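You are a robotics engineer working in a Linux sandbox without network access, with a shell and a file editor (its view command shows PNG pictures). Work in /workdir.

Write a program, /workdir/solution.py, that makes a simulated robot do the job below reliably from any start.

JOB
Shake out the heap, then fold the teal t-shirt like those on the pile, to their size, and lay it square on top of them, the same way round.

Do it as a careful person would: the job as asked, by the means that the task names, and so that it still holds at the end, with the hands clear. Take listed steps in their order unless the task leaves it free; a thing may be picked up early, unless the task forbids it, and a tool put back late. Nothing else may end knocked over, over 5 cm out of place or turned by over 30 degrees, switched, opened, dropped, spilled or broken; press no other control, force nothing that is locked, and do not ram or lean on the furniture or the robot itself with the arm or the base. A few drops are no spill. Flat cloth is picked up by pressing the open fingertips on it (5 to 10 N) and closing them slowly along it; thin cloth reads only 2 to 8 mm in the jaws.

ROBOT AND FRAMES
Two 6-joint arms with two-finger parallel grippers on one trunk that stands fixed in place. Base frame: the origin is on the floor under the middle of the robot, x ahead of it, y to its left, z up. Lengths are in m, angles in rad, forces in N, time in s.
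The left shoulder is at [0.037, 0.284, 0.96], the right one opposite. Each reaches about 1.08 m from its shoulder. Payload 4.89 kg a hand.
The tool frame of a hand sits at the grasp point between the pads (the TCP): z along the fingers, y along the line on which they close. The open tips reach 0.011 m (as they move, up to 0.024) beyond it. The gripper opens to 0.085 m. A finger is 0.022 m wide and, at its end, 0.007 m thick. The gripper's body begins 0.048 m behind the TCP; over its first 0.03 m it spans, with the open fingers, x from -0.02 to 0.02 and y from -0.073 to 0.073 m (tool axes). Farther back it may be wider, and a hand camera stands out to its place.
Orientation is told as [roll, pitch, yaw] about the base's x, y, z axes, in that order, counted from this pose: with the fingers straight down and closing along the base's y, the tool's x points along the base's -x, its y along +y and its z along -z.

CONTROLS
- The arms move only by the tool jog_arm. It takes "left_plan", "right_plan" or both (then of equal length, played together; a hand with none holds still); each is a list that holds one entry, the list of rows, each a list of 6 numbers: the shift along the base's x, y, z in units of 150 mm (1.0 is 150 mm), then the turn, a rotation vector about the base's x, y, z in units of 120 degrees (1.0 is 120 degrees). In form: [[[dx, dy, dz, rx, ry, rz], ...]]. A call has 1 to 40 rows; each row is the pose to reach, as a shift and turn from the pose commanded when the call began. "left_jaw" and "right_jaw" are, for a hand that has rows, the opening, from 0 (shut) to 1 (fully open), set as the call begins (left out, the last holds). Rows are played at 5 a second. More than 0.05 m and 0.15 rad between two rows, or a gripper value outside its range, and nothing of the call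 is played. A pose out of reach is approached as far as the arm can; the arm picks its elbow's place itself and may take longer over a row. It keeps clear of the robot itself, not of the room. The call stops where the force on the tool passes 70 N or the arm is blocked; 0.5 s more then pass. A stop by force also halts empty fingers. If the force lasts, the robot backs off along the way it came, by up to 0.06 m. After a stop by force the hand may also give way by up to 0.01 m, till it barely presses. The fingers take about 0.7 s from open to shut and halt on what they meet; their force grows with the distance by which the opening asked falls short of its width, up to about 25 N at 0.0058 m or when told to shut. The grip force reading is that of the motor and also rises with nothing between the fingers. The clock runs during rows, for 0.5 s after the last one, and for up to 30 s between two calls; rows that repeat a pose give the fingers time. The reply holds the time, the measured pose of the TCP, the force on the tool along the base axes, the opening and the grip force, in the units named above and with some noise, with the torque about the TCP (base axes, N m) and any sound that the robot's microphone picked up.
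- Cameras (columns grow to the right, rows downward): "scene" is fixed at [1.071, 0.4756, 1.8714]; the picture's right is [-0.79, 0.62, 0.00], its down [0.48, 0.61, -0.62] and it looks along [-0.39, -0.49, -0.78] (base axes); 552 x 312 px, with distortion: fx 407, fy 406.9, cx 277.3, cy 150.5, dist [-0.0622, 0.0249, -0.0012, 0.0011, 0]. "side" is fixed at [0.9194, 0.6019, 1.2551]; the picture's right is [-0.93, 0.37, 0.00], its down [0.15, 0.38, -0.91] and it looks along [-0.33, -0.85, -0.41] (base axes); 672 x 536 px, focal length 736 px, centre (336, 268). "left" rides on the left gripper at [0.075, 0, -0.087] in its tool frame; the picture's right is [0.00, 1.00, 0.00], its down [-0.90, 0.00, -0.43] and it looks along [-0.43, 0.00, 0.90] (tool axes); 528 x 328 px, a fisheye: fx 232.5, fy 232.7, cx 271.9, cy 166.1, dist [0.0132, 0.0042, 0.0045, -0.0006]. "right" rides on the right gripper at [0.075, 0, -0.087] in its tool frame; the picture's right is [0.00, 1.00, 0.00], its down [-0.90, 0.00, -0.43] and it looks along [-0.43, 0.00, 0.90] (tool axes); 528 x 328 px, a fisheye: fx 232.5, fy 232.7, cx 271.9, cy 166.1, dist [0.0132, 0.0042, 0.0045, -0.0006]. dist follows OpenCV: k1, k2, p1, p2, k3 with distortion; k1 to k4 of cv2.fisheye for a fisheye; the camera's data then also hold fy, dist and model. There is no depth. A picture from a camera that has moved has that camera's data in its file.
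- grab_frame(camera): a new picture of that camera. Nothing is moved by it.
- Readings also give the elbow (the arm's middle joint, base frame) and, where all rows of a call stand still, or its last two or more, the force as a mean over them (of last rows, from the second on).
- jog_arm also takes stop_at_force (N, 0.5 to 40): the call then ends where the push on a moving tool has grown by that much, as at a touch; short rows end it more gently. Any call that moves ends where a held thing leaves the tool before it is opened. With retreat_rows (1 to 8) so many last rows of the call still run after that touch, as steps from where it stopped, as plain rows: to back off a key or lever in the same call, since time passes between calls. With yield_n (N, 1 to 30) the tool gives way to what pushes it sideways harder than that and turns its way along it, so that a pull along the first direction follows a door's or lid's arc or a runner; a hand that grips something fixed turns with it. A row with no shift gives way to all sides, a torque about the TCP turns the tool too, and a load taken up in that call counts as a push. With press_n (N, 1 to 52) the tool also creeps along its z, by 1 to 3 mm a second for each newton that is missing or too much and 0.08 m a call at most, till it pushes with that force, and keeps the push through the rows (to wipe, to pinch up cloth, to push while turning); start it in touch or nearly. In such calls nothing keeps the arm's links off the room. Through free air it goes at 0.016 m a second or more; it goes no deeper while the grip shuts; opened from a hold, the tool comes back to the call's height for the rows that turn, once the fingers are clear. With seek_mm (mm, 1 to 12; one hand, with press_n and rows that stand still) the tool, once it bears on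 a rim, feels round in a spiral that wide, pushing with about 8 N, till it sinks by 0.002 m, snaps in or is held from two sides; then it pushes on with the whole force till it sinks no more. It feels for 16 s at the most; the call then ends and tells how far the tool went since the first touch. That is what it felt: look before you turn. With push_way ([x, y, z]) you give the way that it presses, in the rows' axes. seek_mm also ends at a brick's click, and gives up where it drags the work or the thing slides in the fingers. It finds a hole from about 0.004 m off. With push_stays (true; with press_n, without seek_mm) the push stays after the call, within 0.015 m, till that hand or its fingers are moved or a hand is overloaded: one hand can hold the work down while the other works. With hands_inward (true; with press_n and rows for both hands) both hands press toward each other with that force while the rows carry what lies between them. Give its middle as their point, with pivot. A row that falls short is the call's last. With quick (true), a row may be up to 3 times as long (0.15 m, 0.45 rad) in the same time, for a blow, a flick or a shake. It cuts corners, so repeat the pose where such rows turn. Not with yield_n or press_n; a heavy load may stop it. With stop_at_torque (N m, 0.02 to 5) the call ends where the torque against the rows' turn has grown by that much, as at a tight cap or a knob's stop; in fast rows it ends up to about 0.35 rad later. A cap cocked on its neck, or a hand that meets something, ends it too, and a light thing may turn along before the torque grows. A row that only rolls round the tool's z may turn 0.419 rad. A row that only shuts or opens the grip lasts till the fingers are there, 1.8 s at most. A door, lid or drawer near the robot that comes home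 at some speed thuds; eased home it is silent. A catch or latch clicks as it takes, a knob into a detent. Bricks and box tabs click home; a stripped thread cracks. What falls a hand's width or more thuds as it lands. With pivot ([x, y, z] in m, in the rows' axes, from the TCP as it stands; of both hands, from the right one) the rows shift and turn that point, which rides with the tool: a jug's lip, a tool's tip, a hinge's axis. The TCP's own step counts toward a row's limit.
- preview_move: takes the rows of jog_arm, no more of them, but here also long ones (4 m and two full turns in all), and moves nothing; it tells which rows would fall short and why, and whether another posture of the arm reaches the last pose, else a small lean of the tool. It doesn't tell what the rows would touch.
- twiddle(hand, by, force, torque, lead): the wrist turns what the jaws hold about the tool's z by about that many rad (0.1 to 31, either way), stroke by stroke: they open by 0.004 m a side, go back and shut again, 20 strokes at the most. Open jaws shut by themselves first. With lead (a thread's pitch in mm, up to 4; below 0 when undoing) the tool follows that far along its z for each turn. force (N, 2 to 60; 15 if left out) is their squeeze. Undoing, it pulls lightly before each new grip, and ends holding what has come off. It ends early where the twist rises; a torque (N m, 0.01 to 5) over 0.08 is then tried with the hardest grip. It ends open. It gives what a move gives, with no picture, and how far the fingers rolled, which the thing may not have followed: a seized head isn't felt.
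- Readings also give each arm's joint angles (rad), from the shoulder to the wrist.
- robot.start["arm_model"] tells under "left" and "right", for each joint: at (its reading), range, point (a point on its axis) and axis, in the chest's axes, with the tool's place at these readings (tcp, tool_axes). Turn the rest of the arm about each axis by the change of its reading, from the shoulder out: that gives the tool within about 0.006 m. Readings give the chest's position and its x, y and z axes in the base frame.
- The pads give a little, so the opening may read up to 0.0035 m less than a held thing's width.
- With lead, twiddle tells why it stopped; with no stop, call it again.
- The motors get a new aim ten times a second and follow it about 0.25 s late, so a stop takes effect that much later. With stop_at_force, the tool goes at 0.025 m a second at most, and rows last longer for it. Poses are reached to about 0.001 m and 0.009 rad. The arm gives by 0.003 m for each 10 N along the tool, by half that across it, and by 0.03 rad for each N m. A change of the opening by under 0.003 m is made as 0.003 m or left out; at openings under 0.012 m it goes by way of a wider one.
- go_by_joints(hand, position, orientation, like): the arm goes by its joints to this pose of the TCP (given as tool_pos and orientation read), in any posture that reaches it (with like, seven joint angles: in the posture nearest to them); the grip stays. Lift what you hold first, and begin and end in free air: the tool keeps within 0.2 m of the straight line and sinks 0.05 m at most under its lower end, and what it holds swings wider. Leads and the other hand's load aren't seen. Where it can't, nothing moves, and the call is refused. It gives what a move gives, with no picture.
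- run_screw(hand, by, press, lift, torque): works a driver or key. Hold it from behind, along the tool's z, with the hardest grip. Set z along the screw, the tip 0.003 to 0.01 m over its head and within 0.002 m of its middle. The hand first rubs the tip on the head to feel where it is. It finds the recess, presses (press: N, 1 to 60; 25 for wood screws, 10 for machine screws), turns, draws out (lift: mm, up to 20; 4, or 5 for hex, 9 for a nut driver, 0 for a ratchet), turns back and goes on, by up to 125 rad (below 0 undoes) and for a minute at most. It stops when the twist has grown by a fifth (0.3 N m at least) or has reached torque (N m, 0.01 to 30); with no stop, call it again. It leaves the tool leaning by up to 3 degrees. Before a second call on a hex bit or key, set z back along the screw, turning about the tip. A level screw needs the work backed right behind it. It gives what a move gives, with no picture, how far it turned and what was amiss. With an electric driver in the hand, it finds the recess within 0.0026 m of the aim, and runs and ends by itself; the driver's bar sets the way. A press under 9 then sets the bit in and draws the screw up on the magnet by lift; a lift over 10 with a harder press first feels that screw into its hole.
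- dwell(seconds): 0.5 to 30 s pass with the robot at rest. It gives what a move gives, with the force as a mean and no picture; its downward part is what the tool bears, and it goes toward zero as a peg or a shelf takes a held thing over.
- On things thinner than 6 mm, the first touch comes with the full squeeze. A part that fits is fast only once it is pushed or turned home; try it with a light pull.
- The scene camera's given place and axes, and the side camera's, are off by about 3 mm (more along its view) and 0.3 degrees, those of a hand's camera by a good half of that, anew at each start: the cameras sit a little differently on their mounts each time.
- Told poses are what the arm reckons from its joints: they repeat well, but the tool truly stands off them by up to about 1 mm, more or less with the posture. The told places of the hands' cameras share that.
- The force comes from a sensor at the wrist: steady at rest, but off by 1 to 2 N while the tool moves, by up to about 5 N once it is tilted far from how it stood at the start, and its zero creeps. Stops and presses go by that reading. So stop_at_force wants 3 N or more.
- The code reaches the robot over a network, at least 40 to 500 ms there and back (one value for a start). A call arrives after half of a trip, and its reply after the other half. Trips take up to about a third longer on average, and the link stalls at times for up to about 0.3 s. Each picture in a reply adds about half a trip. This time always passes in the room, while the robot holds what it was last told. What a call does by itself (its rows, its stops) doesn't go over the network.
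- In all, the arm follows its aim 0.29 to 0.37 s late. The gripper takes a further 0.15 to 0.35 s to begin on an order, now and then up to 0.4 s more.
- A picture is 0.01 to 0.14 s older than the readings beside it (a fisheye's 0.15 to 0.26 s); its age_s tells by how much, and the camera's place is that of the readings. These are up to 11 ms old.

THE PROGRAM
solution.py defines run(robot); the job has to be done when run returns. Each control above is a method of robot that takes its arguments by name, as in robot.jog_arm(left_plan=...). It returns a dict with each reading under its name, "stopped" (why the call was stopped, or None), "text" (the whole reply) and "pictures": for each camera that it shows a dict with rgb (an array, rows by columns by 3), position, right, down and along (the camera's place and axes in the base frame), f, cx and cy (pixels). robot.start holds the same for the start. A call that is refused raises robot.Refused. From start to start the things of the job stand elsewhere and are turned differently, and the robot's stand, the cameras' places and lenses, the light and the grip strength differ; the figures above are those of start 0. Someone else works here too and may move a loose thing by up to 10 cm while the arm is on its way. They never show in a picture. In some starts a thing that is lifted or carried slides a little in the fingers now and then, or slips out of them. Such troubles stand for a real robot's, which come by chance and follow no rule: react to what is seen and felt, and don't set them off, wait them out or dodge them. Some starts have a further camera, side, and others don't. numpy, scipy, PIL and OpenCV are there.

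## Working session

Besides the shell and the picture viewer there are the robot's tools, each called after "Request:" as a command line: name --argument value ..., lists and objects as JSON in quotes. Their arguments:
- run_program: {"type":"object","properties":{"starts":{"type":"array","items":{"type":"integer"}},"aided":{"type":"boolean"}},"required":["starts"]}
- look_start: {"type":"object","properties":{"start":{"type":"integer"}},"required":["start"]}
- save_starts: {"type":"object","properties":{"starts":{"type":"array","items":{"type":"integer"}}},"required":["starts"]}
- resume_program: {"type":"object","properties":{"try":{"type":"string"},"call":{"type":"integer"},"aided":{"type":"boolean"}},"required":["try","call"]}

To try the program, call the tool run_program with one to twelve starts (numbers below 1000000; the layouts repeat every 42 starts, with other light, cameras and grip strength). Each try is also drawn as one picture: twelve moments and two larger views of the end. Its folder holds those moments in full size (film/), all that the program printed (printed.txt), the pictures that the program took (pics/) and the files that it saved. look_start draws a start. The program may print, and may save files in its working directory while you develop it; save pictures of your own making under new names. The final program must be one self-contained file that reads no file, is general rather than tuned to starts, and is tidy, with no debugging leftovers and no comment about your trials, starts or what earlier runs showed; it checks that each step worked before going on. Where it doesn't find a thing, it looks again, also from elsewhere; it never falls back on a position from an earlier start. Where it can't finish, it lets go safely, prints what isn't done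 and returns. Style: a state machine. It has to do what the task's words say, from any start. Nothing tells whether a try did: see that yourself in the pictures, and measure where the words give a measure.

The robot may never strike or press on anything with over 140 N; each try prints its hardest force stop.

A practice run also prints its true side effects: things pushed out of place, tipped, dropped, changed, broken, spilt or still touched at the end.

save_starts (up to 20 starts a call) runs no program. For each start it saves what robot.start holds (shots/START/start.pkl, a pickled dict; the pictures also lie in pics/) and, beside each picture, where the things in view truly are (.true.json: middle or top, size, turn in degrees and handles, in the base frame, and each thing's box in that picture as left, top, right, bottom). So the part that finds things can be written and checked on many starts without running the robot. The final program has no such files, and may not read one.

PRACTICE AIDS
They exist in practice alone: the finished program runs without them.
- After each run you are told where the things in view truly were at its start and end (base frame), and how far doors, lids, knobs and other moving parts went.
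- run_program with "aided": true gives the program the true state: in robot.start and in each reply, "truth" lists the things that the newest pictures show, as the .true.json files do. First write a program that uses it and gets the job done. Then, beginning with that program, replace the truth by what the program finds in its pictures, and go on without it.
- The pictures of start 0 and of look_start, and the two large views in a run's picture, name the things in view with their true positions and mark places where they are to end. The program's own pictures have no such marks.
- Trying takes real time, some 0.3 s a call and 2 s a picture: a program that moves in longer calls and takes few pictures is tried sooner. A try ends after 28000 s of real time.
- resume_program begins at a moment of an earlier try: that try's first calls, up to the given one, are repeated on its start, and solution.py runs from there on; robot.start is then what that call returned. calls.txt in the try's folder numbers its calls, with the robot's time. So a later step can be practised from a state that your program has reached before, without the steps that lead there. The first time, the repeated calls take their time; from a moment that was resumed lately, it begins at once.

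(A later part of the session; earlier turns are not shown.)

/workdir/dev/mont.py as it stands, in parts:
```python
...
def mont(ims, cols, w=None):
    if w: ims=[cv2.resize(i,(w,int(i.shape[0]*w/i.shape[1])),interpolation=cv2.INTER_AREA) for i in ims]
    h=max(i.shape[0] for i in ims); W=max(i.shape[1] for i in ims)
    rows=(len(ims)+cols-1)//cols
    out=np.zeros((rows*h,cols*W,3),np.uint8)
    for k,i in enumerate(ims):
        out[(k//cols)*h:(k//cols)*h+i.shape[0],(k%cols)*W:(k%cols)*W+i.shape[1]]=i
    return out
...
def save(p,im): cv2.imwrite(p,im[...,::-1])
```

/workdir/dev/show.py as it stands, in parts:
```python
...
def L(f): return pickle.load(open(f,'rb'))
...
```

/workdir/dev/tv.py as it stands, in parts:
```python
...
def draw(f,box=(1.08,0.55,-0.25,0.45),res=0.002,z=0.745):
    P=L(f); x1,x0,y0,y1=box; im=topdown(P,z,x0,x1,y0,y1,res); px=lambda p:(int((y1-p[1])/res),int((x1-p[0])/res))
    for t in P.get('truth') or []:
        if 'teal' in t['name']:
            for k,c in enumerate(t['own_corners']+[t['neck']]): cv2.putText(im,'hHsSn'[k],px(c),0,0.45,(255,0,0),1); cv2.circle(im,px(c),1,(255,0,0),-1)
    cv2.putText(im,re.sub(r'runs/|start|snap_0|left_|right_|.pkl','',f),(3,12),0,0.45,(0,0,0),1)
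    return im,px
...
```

View /workdir/view/t2.png

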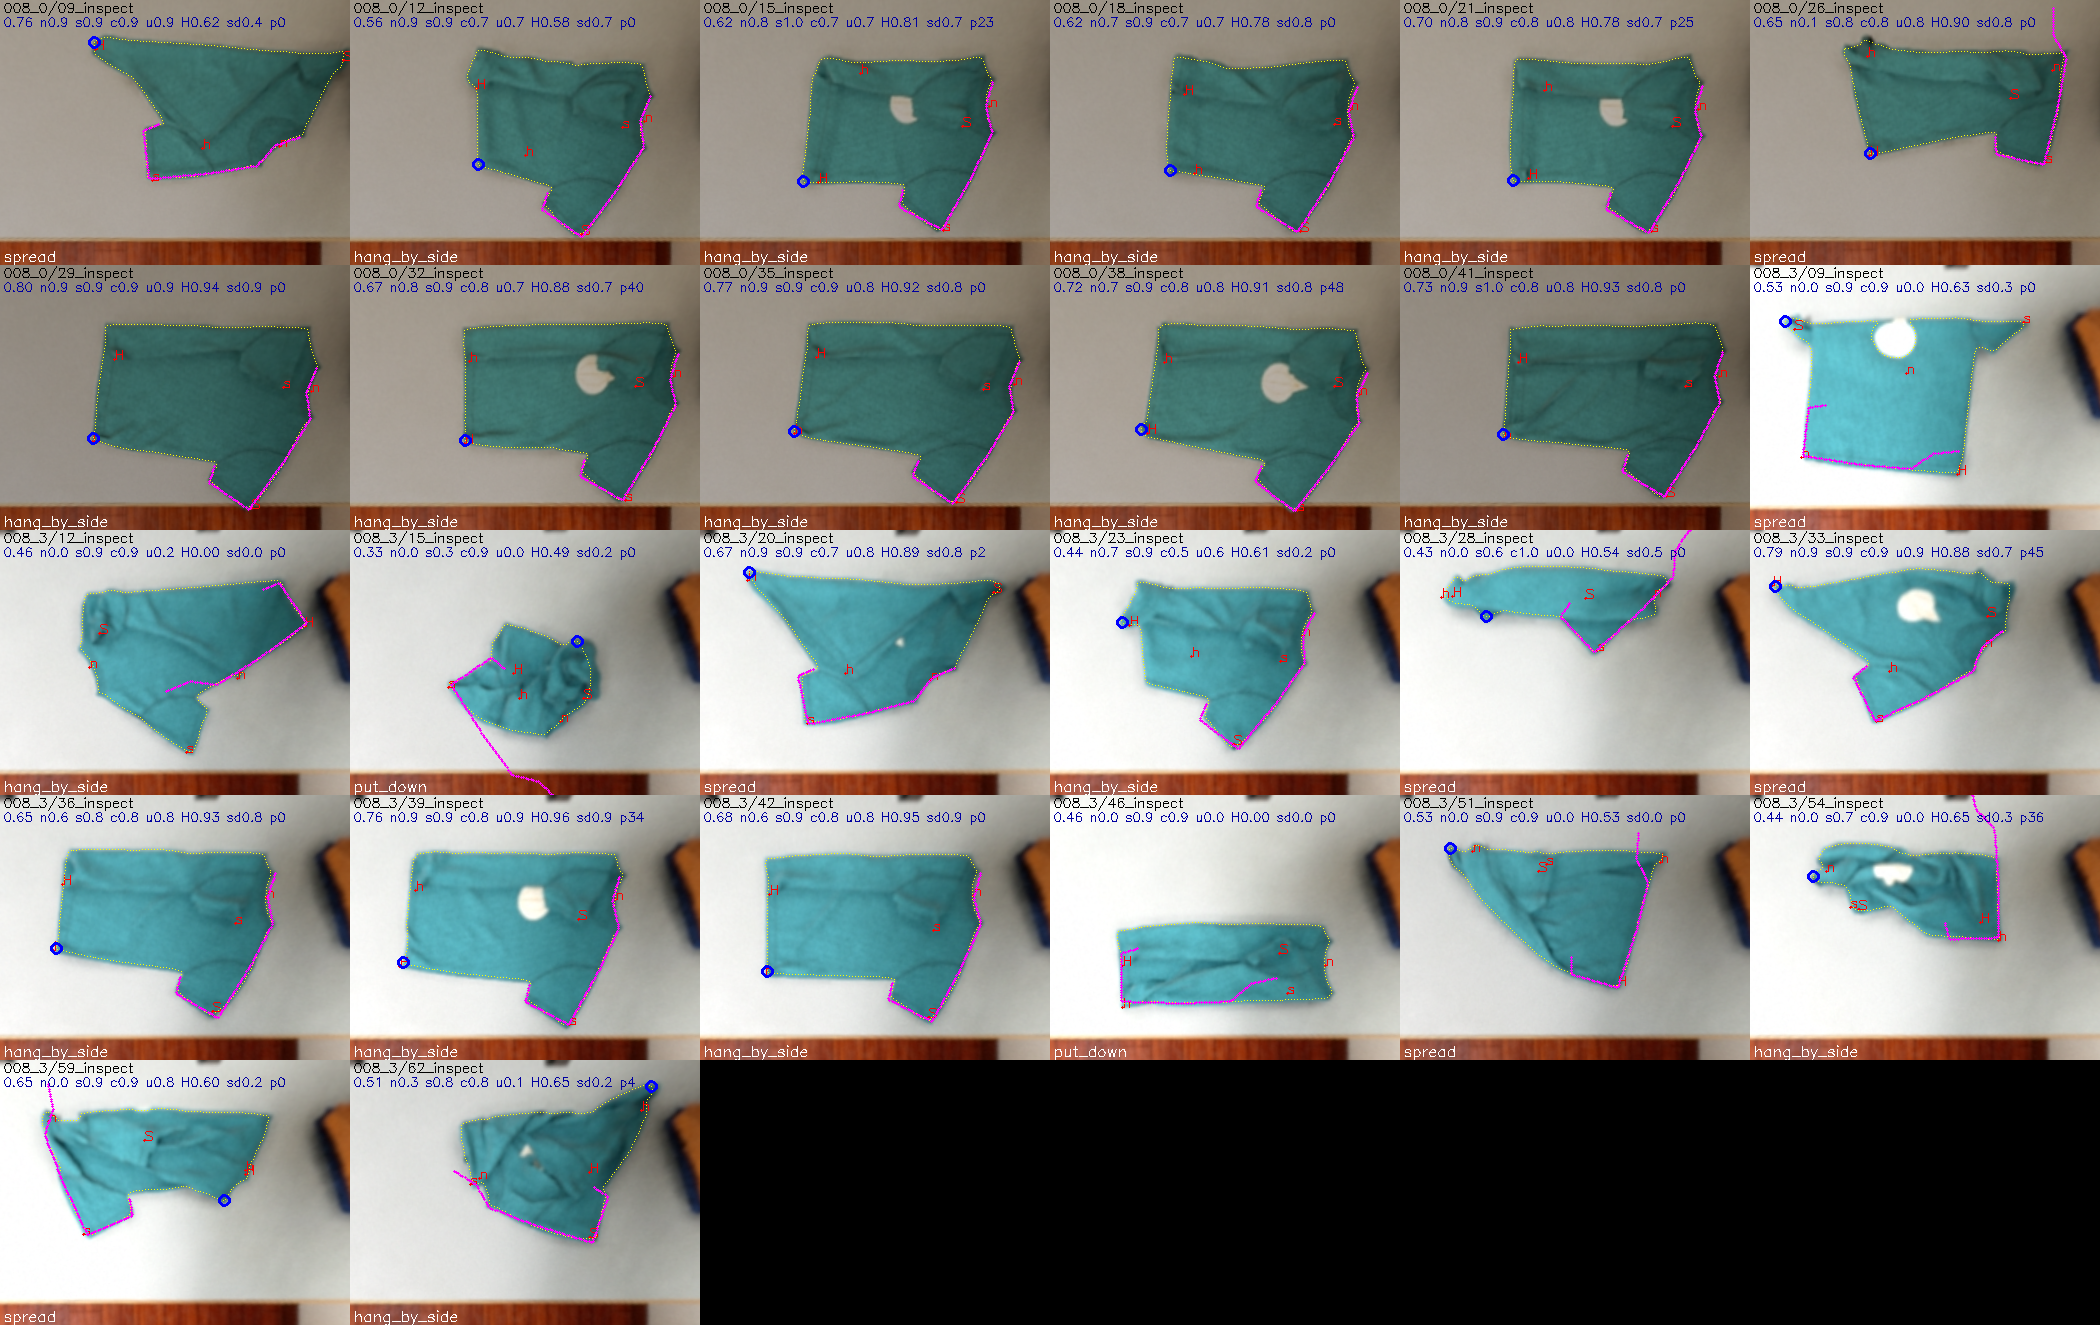

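View /workdir/view/t.png

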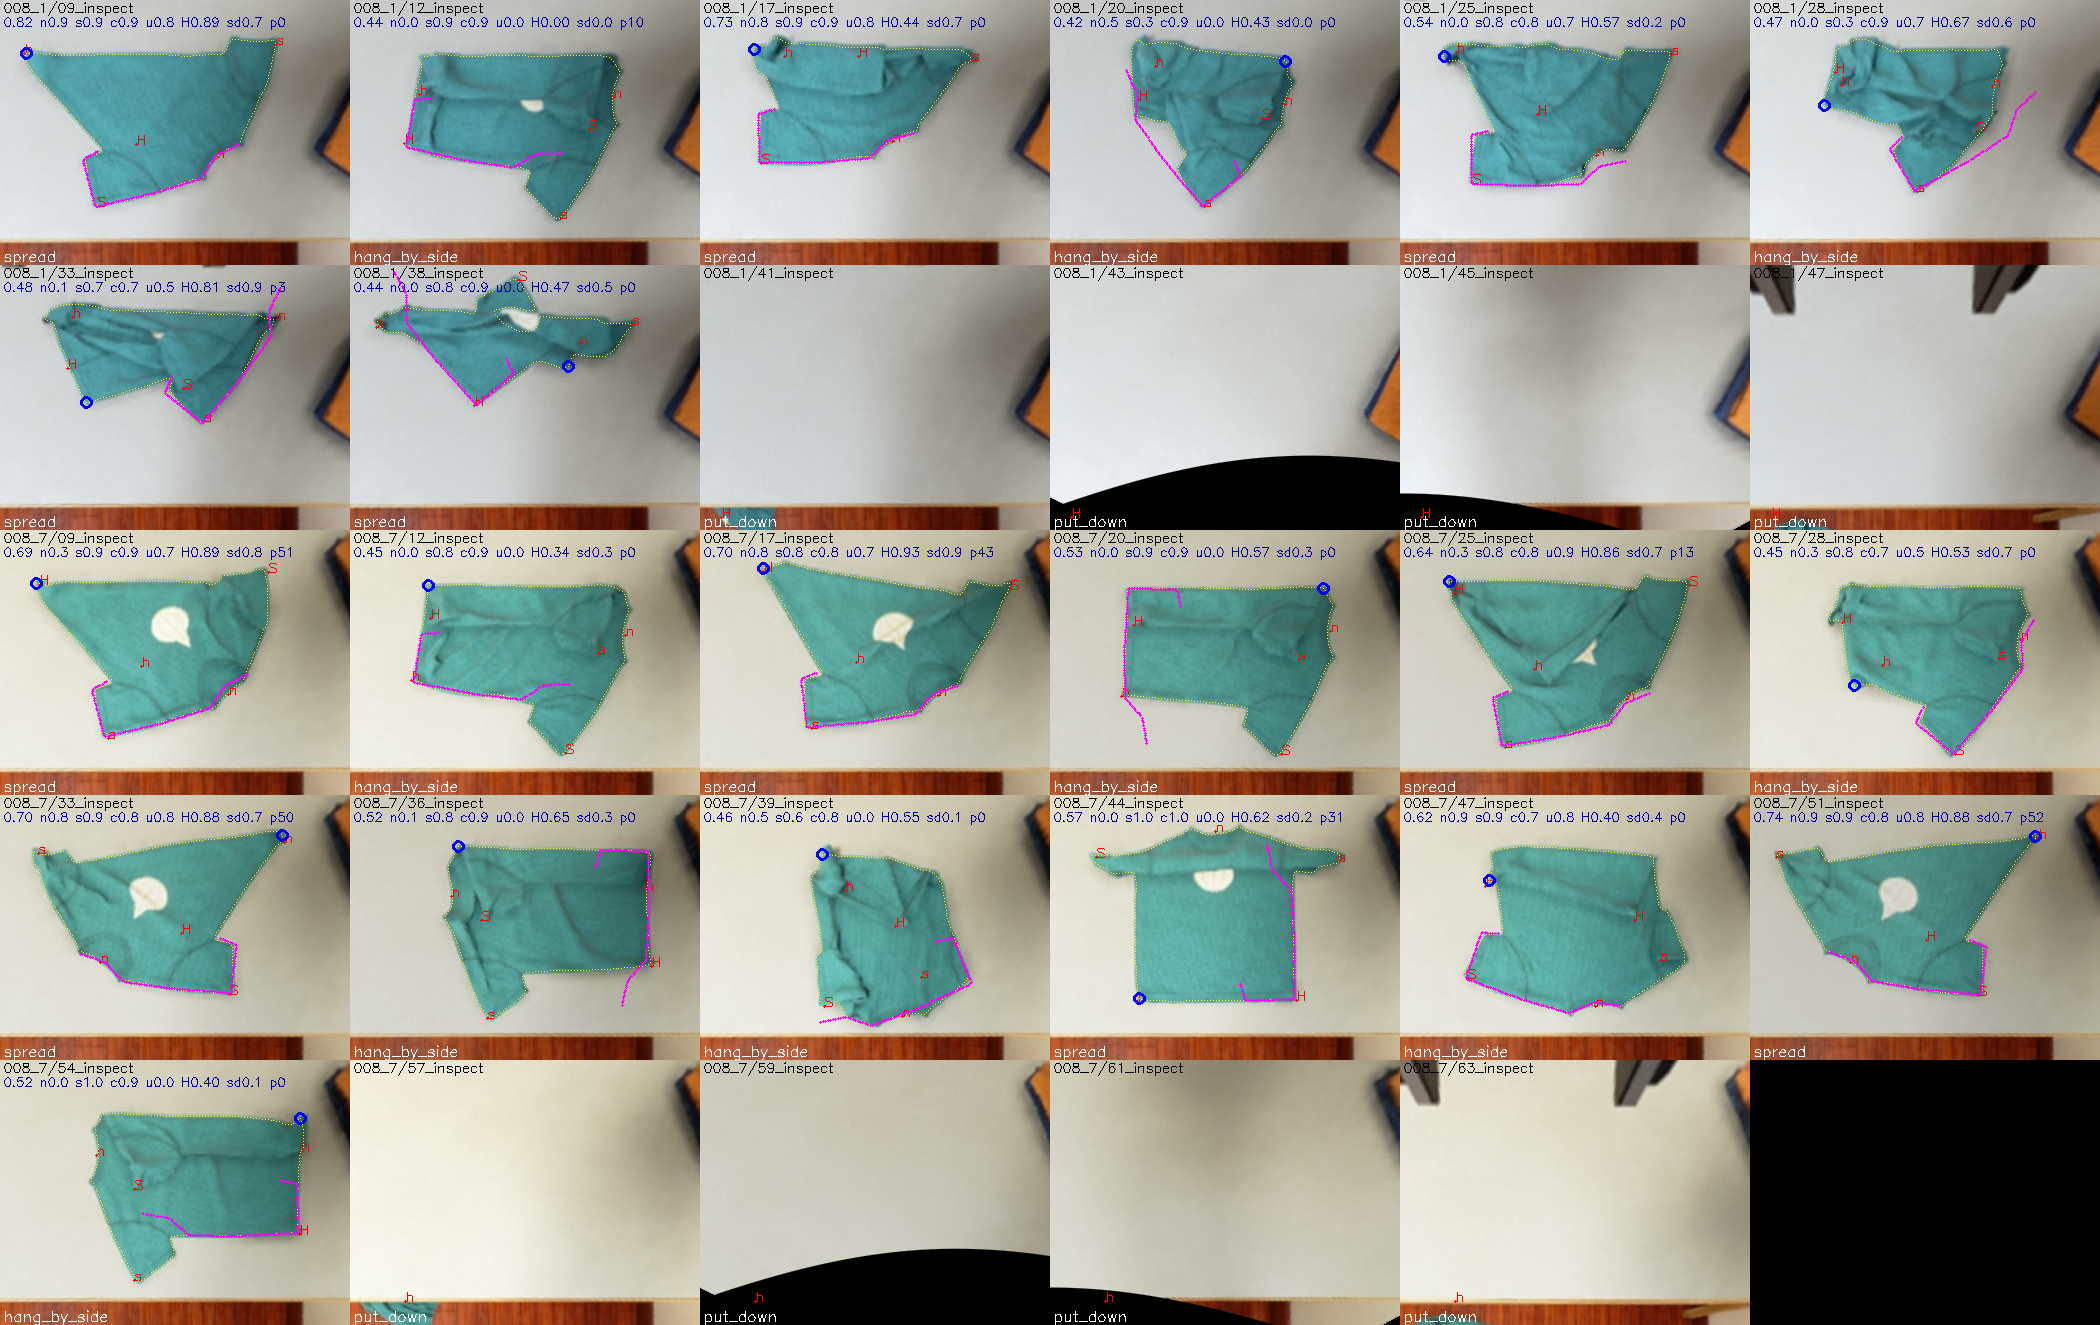

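```bash
cd /workdir && for i in 1 7; do grep -B17 -A1 'SETBACK' runs/008_start$i/log.txt | cut -c1-210; done; grep -h '^line' runs/008_start*/log.txt | awk '{print $NF}' | tr '\n' ' '; grep -h STOP runs/008_start*/log.txt | sed 's/.*STOP//' | cut -c1-50 | sort | uniq -c
```

```text
  snap 38 left  [[0.955, 0.397, 0.773], [0.8, 0.201, 0.742], [0.961, -0.115, 0.753], [1.049, 0.114, 0.752]] [0.924, -0.009, 0.741] 0.39 0.782
  snap 39 right  [[0.955, 0.397, 0.773], [0.8, 0.201, 0.742], [0.961, -0.115, 0.753], [1.049, 0.114, 0.752]] [0.924, -0.009, 0.741] 0.39 0.782
inspect [0.459 0.002 0.327 0.89  0.596 0.652 0.   ]
STATE string_out 628.9
  #231 t=632.7 real=3347 n=13 left_jaw l:[0.966 0.38  0.744] w=39.6 F=[-0.2, -1.2, 0.2] r:[ 0.619 -0.285  1.118] w=60.8 F=[0.0, 0.3, 0.0]  
  #232 t=634.1 real=3352 n=3 press_n l:[0.967 0.38  0.74 ] w=40.0 F=[0.0, -1.6, 6.0]  
  #233 t=635.6 real=3359 n=1 press_n left_jaw l:[0.967 0.379 0.742] w=4.8 F=[0.2, -1.5, 6.1]  
  #234 t=640.0 real=3378 n=18 l:[0.697 0.05  1.337] w=4.4 F=[-0.6, 0.2, -1.7]  
  #235 t=642.9 real=3389 n=8 quick l:[0.697 0.05  1.337] w=4.4 F=[-0.9, 0.2, -1.6]  
  #236 t=648.9 real=3415 n=26 right_jaw l:[0.737 0.601 0.787] w=4.4 F=[-0.6, -1.4, -0.5] r:[0.657 0.02  1.197] w=60.8 F=[-1.3, 0.1, 0.2]  
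  snap 40 right  [[0.748, 0.601, 0.798], [0.593, 0.464, 0.734], [0.623, 0.549, 0.419], [0.534, 0.551, 0.602]] [0.563, 0.583, 0.486] 0.17 0.808
line [0.609 0.476] [ 0.689 -0.725] 0.179
  #238 t=650.4 real=3424 n=1 left_jaw l:[0.737 0.6   0.787] w=44.4 F=[-0.3, -1.3, -0.2]  
  #239 t=653.4 real=3428 n=10 left_jaw l:[0.598 0.486 0.742] w=40.4 F=[-0.7, -1.1, -0.2] r:[ 0.619 -0.285  1.117] w=60.8 F=[-0.5, 0.3, -0.4]  
  #240 t=654.7 real=3429 n=3 press_n l:[0.598 0.487 0.738] w=40.8 F=[-1.7, -1.0, 5.4]  
  #241 t=656.2 real=3429 n=1 press_n left_jaw l:[0.598 0.485 0.74 ] w=0.0 F=[-2.2, -4.3, 4.8]  
  #242 t=658.2 real=3431 n=1 left_jaw l:[0.598 0.485 0.74 ] w=45.2 F=[-0.8, -1.6, -0.2]  
SETBACK a pinch closed on nothing
STATE put_down 658.2
  snap 54 left  [[0.898, -0.152, 0.747], [0.732, -0.149, 0.753], [0.639, 0.181, 0.743], [0.822, 0.182, 0.755]] [0.89, 0.257, 0.742] 0.7 0.773
  snap 55 right  [[0.898, -0.152, 0.747], [0.732, -0.149, 0.753], [0.639, 0.181, 0.743], [0.822, 0.182, 0.755]] [0.89, 0.257, 0.742] 0.7 0.773
inspect [0.518 0.018 0.978 0.932 0.    0.399 0.   ]
STATE string_out 856.0
  #303 t=861.4 real=3836 n=18 left_jaw l:[ 0.745 -0.136  0.742] w=40.3 F=[1.0, -0.1, 0.5] r:[ 0.619 -0.296  1.116] w=60.0 F=[-0.1, 0.0, -0.4]  
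  #304 t=862.9 real=3840 n=3 press_n l:[ 0.746 -0.136  0.74 ] w=40.7 F=[-0.3, 0.9, 6.4]  
  #305 t=866.0 real=3851 n=1 press_n left_jaw l:[ 0.746 -0.136  0.742] w=3.0 F=[1.9, -0.3, 5.7]  
  #306 t=871.1 real=3869 n=21 l:[0.7   0.05  1.337] w=2.7 F=[1.6, 1.8, -0.1]  
  #307 t=874.2 real=3879 n=8 quick l:[0.699 0.05  1.338] w=2.7 F=[1.4, 1.4, 0.9]  
  #308 t=880.5 real=3902 n=27 right_jaw l:[0.739 0.6   0.787] w=2.7 F=[0.6, 0.0, 0.3] r:[0.659 0.019 1.196] w=60.0 F=[-0.6, 0.2, -0.4]  
  snap 56 right  [[0.695, 0.377, 0.741], [0.752, 0.599, 0.8], [0.568, 0.315, 0.721], [0.581, 0.295, 0.517]] [0.569, 0.439, 0.497] 0.29 0.804
line [0.624 0.348] [ 0.017 -1.   ] 0.277
  #310 t=882.6 real=3914 n=1 left_jaw l:[0.739 0.6   0.787] w=44.8 F=[0.7, 0.3, 0.4]  
  #311 t=886.5 real=3918 n=15 left_jaw l:[0.622 0.362 0.743] w=39.5 F=[0.8, 0.0, 1.1] r:[ 0.619 -0.296  1.117] w=60.0 F=[-0.2, -0.6, -0.6]  
  #312 t=888.0 real=3919 n=3 press_n l:[0.622 0.362 0.739] w=39.5 F=[1.1, 0.2, 1.0]  
  #313 t=889.8 real=3920 n=1 press_n left_jaw l:[0.622 0.362 0.74 ] w=0.0 F=[0.3, -0.2, 3.6]  
  #314 t=891.5 real=3921 n=1 left_jaw l:[0.622 0.362 0.738] w=44.8 F=[0.9, 0.1, 1.0]  
SETBACK a pinch closed on nothing
STATE put_down 891.5
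0.401 0.478 0.41 0.374 0.398 0.358 0.453 0.461 0.388 0.342 0.385 0.404 0.4 0.398 0.404 0.418 0.397 0.373 0.424 0.445 0.179 0.328 0.459 0.356 0.453 0.443 0.456 0.425 0.391 0.428 0.431 0.383 0.465 0.463 0.444 0.472 0.475 0.434 0.447 0.441 0.444 0.409 0.18 0.406 0.473 0.446 0.448 0.415 0.435 0.442 0.444 0.468 0.397 0.44 0.458 0.447 0.418 0.425 0.41 0.402 0.476 0.426 0.438 0.443 0.431 0.436 0.463 0.371 0.433 0.43 0.485 0.439 0.435 0.473 0.33 0.397 0.378 0.367 0.373 0.451 0.409 0.384 0.382 0.405 0.37 0.394 0.254 0.437 0.413 0.381 0.47 0.412 0.433 0.48 0.407 0.42 0.429 0.411 0.442 0.447 0.376 0.439 0.422 0.45 0.468 0.277       2  stopped in row 5 (right hand): the force on the t
      1  stopped in row 6 (right hand): the force on the t
      1  stopped in row 7 (left hand): the held thing left
      1  stopped in row 7 (right hand): the force on the t
      2  stopped in row 8 (left hand): the force on the to
      5  stopped in row 8 (right hand): the force on the t
      7  stopped in row 9 (left hand): the force on the to
      8  stopped in row 9 (right hand): the force on the t
```

```bash
cd /workdir && python3 - <<'E'
exec(open('dev/tv.py').read())
ims=[]
for i,n in ((1,8),(7,8),(2,8),(11,8),(0,8)):
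    fs=sorted(glob.glob(f'runs/008_start{i}/snap_*right_string*'))
    fs=fs[:4]+fs[-4:]
    for f in fs:
        im,px=draw(f,(1.0,0.5,-0.05,0.65),0.0027)
        P=L(f); cv2.circle(im,px(P['tips']['left'][0]),4,(0,0,255),1)
        ims.append(im)
save('view/t.png',mont(ims,8))
E
```

```text
(no output)
```

View /workdir/view/t.png

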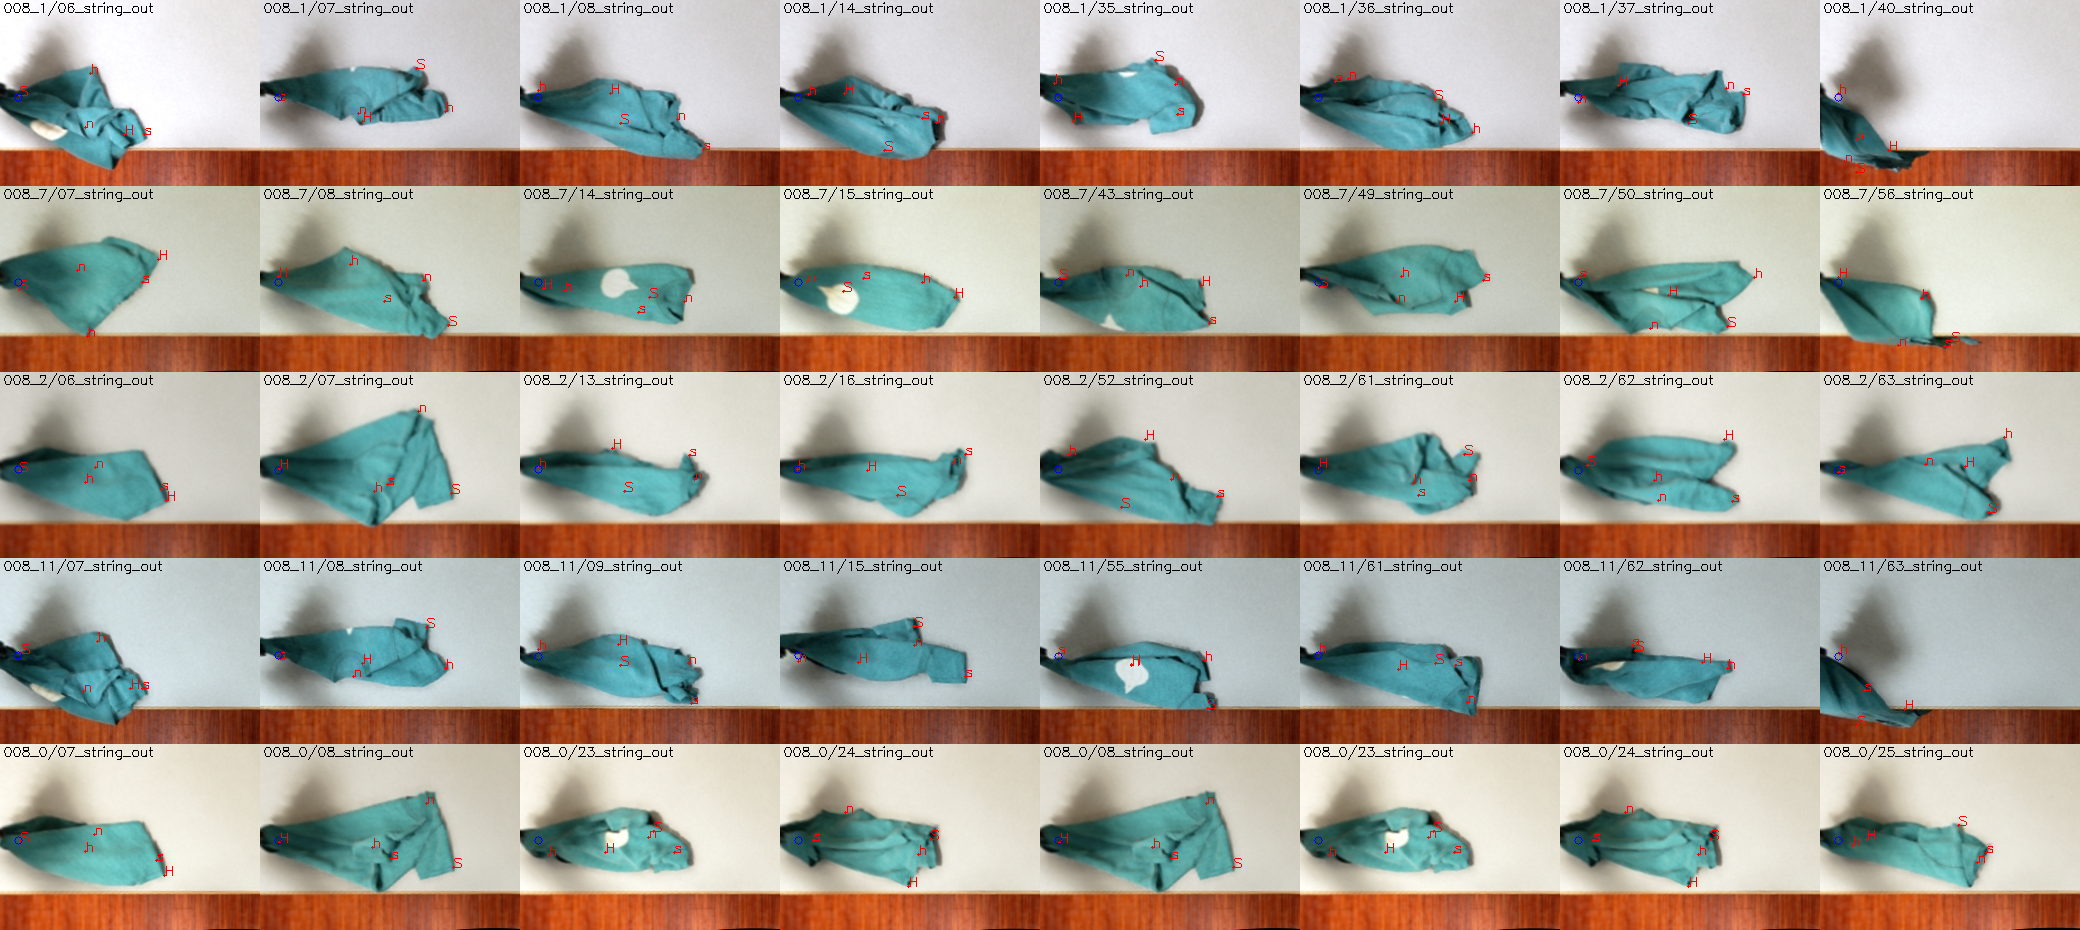

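```bash
cd /workdir && python3 - <<'E'
exec(open('dev/tv.py').read())
for i in (0,5,10):
    f=sorted(glob.glob(f'runs/008_start{i}/snap_*verify*'))[-1]; P=L(f)
    print([ {k:v for k,v in t.items()} for t in P['truth']])
    f=sorted(glob.glob(f'runs/008_start{i}/snap_*right_survey*'))[-1]; P=L(f)
    print([ {k:v for k,v in t.items()} for t in P['truth'] if 'orange' in t['name']])
E
for i in 0 1 2 3 5 7 10 11; do grep dragged runs/008_start$i/log.txt | awk '{printf "%s ", $(NF-1)}'; echo; done; head -24 runs/008_start10/log.txt | cut -c1-150
```

```text
[{'name': 'teal t-shirt', 'centre': [0.904, -0.374, 0.799], 'corners': [[0.791, -0.431, 0.798], [0.985, -0.483, 0.789], [1.02, -0.313, 0.788], [0.837, -0.276, 0.805]], 'top_z': 0.824, 'own_corners': [[0.959, -0.321, 0.783], [0.987, -0.423, 0.792], [0.956, -0.353, 0.82], [0.917, -0.424, 0.794]], 'lies_open': 0.25, 'neck': [1.006, -0.392, 0.782]}]
[]
[{'name': 'teal t-shirt', 'centre': [0.958, -0.298, 0.802], 'corners': [[0.862, -0.231, 0.81], [0.875, -0.38, 0.8], [1.068, -0.364, 0.809], [1.049, -0.197, 0.79]], 'top_z': 0.843, 'own_corners': [[1.061, -0.226, 0.794], [1.051, -0.337, 0.789], [1.0, -0.274, 0.802], [1.017, -0.332, 0.818]], 'lies_open': 0.24, 'neck': [1.055, -0.284, 0.783]}]
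[]
[{'name': 'teal t-shirt', 'centre': [0.86, -0.292, 0.799], 'corners': [[0.762, -0.355, 0.806], [0.942, -0.393, 0.796], [0.976, -0.246, 0.793], [0.785, -0.191, 0.796]], 'top_z': 0.826, 'own_corners': [[0.958, -0.282, 0.797], [0.957, -0.351, 0.795], [0.887, -0.266, 0.798], [0.884, -0.336, 0.799]], 'lies_open': 0.25, 'neck': [0.959, -0.329, 0.811]}]
[]
0.76 0.79 0.81 0.83 0.96 0.91 0.93 0.93 0.9 
0.81 0.57 0.58 
0.81 0.79 0.71 0.88 0.88 0.65 0.85 0.89 
0.8 0.7 0.85 0.89 0.91 0.4 0.53 
0.91 0.91 
0.84 0.86 0.75 0.85 0.68 0.87 0.87 
0.9 0.93 
0.82 0.65 0.79 0.84 0.86 0.82 0.73 
{'mode': 'E', 'w': 0.04, 'shake': 'z', 'ls': 0.035, 'lh': 0.018, 'tol': 0.024, 'hemtol': 0.05, 'swing': 0.6, 'half': 'along', 'deep': 0.015, 'pw': 0.0
STATE survey 0.0
  #1 t=3.3 real=3 n=12 left_jaw right_jaw l:[0.7   0.265 1.21 ] w=60.5 F=[0.0, -0.4, -0.7] r:[ 0.699 -0.025  1.209] w=60.5 F=[-0.8, -0.1, 0.4]  
  snap 1 left  [[0.725, -0.025, 0.742], [0.78, -0.019, 0.741], [0.832, -0.119, 0.741], [0.736, 0.058, 0.741]] [0.883, -0.044, 0.744] 0.2 0.838
  snap 2 right  [[0.725, -0.025, 0.742], [0.78, -0.019, 0.741], [0.832, -0.119, 0.741], [0.736, 0.058, 0.741]] [0.883, -0.044, 0.744] 0.2 0.838
  #4 t=6.8 real=8 n=9 left_jaw l:[0.7   0.216 0.82 ] w=0.0 F=[0.1, 0.0, 0.4]  
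  #5 t=10.8 real=13 n=16 press_n l:[0.7   0.215 0.796] w=0.0 F=[0.3, 0.0, -0.7] ('ASTRAY', ['left'], [array([0.7  , 0.216, 0.82 ])]) 
  #6 t=14.9 real=17 n=16 press_n l:[0.7   0.216 0.77 ] w=0.0 F=[0.0, 0.3, 0.5] ('ASTRAY', ['left'], [array([0.7  , 0.215, 0.796])]) 
  #7 t=18.9 real=21 n=16 press_n l:[0.7   0.216 0.745] w=0.0 F=[0.0, -0.6, 0.1] ('ASTRAY', ['left'], [array([0.7  , 0.216, 0.77 ])]) 
  #8 t=22.9 real=26 n=16 press_n l:[0.7   0.216 0.74 ] w=0.0 F=[-0.6, 0.4, 3.1]  
  #9 t=24.2 real=27 n=2 l:[0.7   0.216 0.819] w=0.0 F=[-0.2, -0.4, -0.7]  
  #10 t=26.4 real=30 n=7 right_jaw r:[ 0.76  -0.3    1.201] w=60.5 F=[-0.4, 0.0, 0.2]  
  snap 3 right  [[0.725, -0.025, 0.742], [0.78, -0.019, 0.741], [0.832, -0.119, 0.741], [0.736, 0.058, 0.741]] [0.883, -0.044, 0.744] 0.2 0.838
  #12 t=29.5 real=34 n=9 right_jaw r:[ 0.872 -0.297  0.831] w=0.0 F=[-0.2, -0.4, -0.5]  
  #13 t=33.6 real=38 n=16 press_n r:[ 0.872 -0.297  0.805] w=0.0 F=[-0.2, 0.0, 0.7] ('ASTRAY', ['right'], [array([ 0.871, -0.297,  0.831])]) 
  #14 t=37.6 real=44 n=16 press_n r:[ 0.872 -0.297  0.78 ] w=0.0 F=[0.0, 0.4, 0.6] ('ASTRAY', ['right'], [array([ 0.872, -0.297,  0.805])]) 
  #15 t=41.7 real=52 n=16 press_n r:[ 0.871 -0.297  0.777] w=0.0 F=[-0.8, 0.2, 4.2]  
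  #16 t=42.9 real=55 n=2 r:[ 0.871 -0.297  0.855] w=0.0 F=[-0.1, -0.5, -0.1]  
survey 0.741 0.778 [ 0.871 -0.297] -13.5 0.22 0.186 0.079
STATE inspect 42.9
  #17 t=46.2 real=58 n=12 left_jaw right_jaw l:[0.699 0.225 1.2  ] w=60.5 F=[0.1, -0.9, -0.5] r:[ 0.7   -0.066  1.199] w=60.5 F=[-0.3, 0.5, 0.1]  
  snap 4 left  [[0.725, -0.025, 0.742], [0.78, -0.019, 0.741], [0.832, -0.119, 0.741], [0.736, 0.058, 0.741]] [0.883, -0.044, 0.744] 0.2 0.838
  snap 5 right  [[0.725, -0.025, 0.742], [0.78, -0.019, 0.741], [0.832, -0.119, 0.741], [0.736, 0.058, 0.741]] [0.883, -0.044, 0.744] 0.2 0.838
inspect [0.3   0.    0.317 0.66  0.799 0.    9.2  ]
```

```bash
cd /workdir && python3 - <<'E'
exec(open('dev/tv.py').read())
ims=[]
for i in (0,5,10):
    for t in ('over','laid','end'):
        P=L(glob.glob(f'runs/008_start{i}/snap_*side_{t}*')[-1]); ims.append(P['rgb'][60:480,100:600].copy())
save('view/t.png',mont(ims,3))
E
```

```text
(no output)
```

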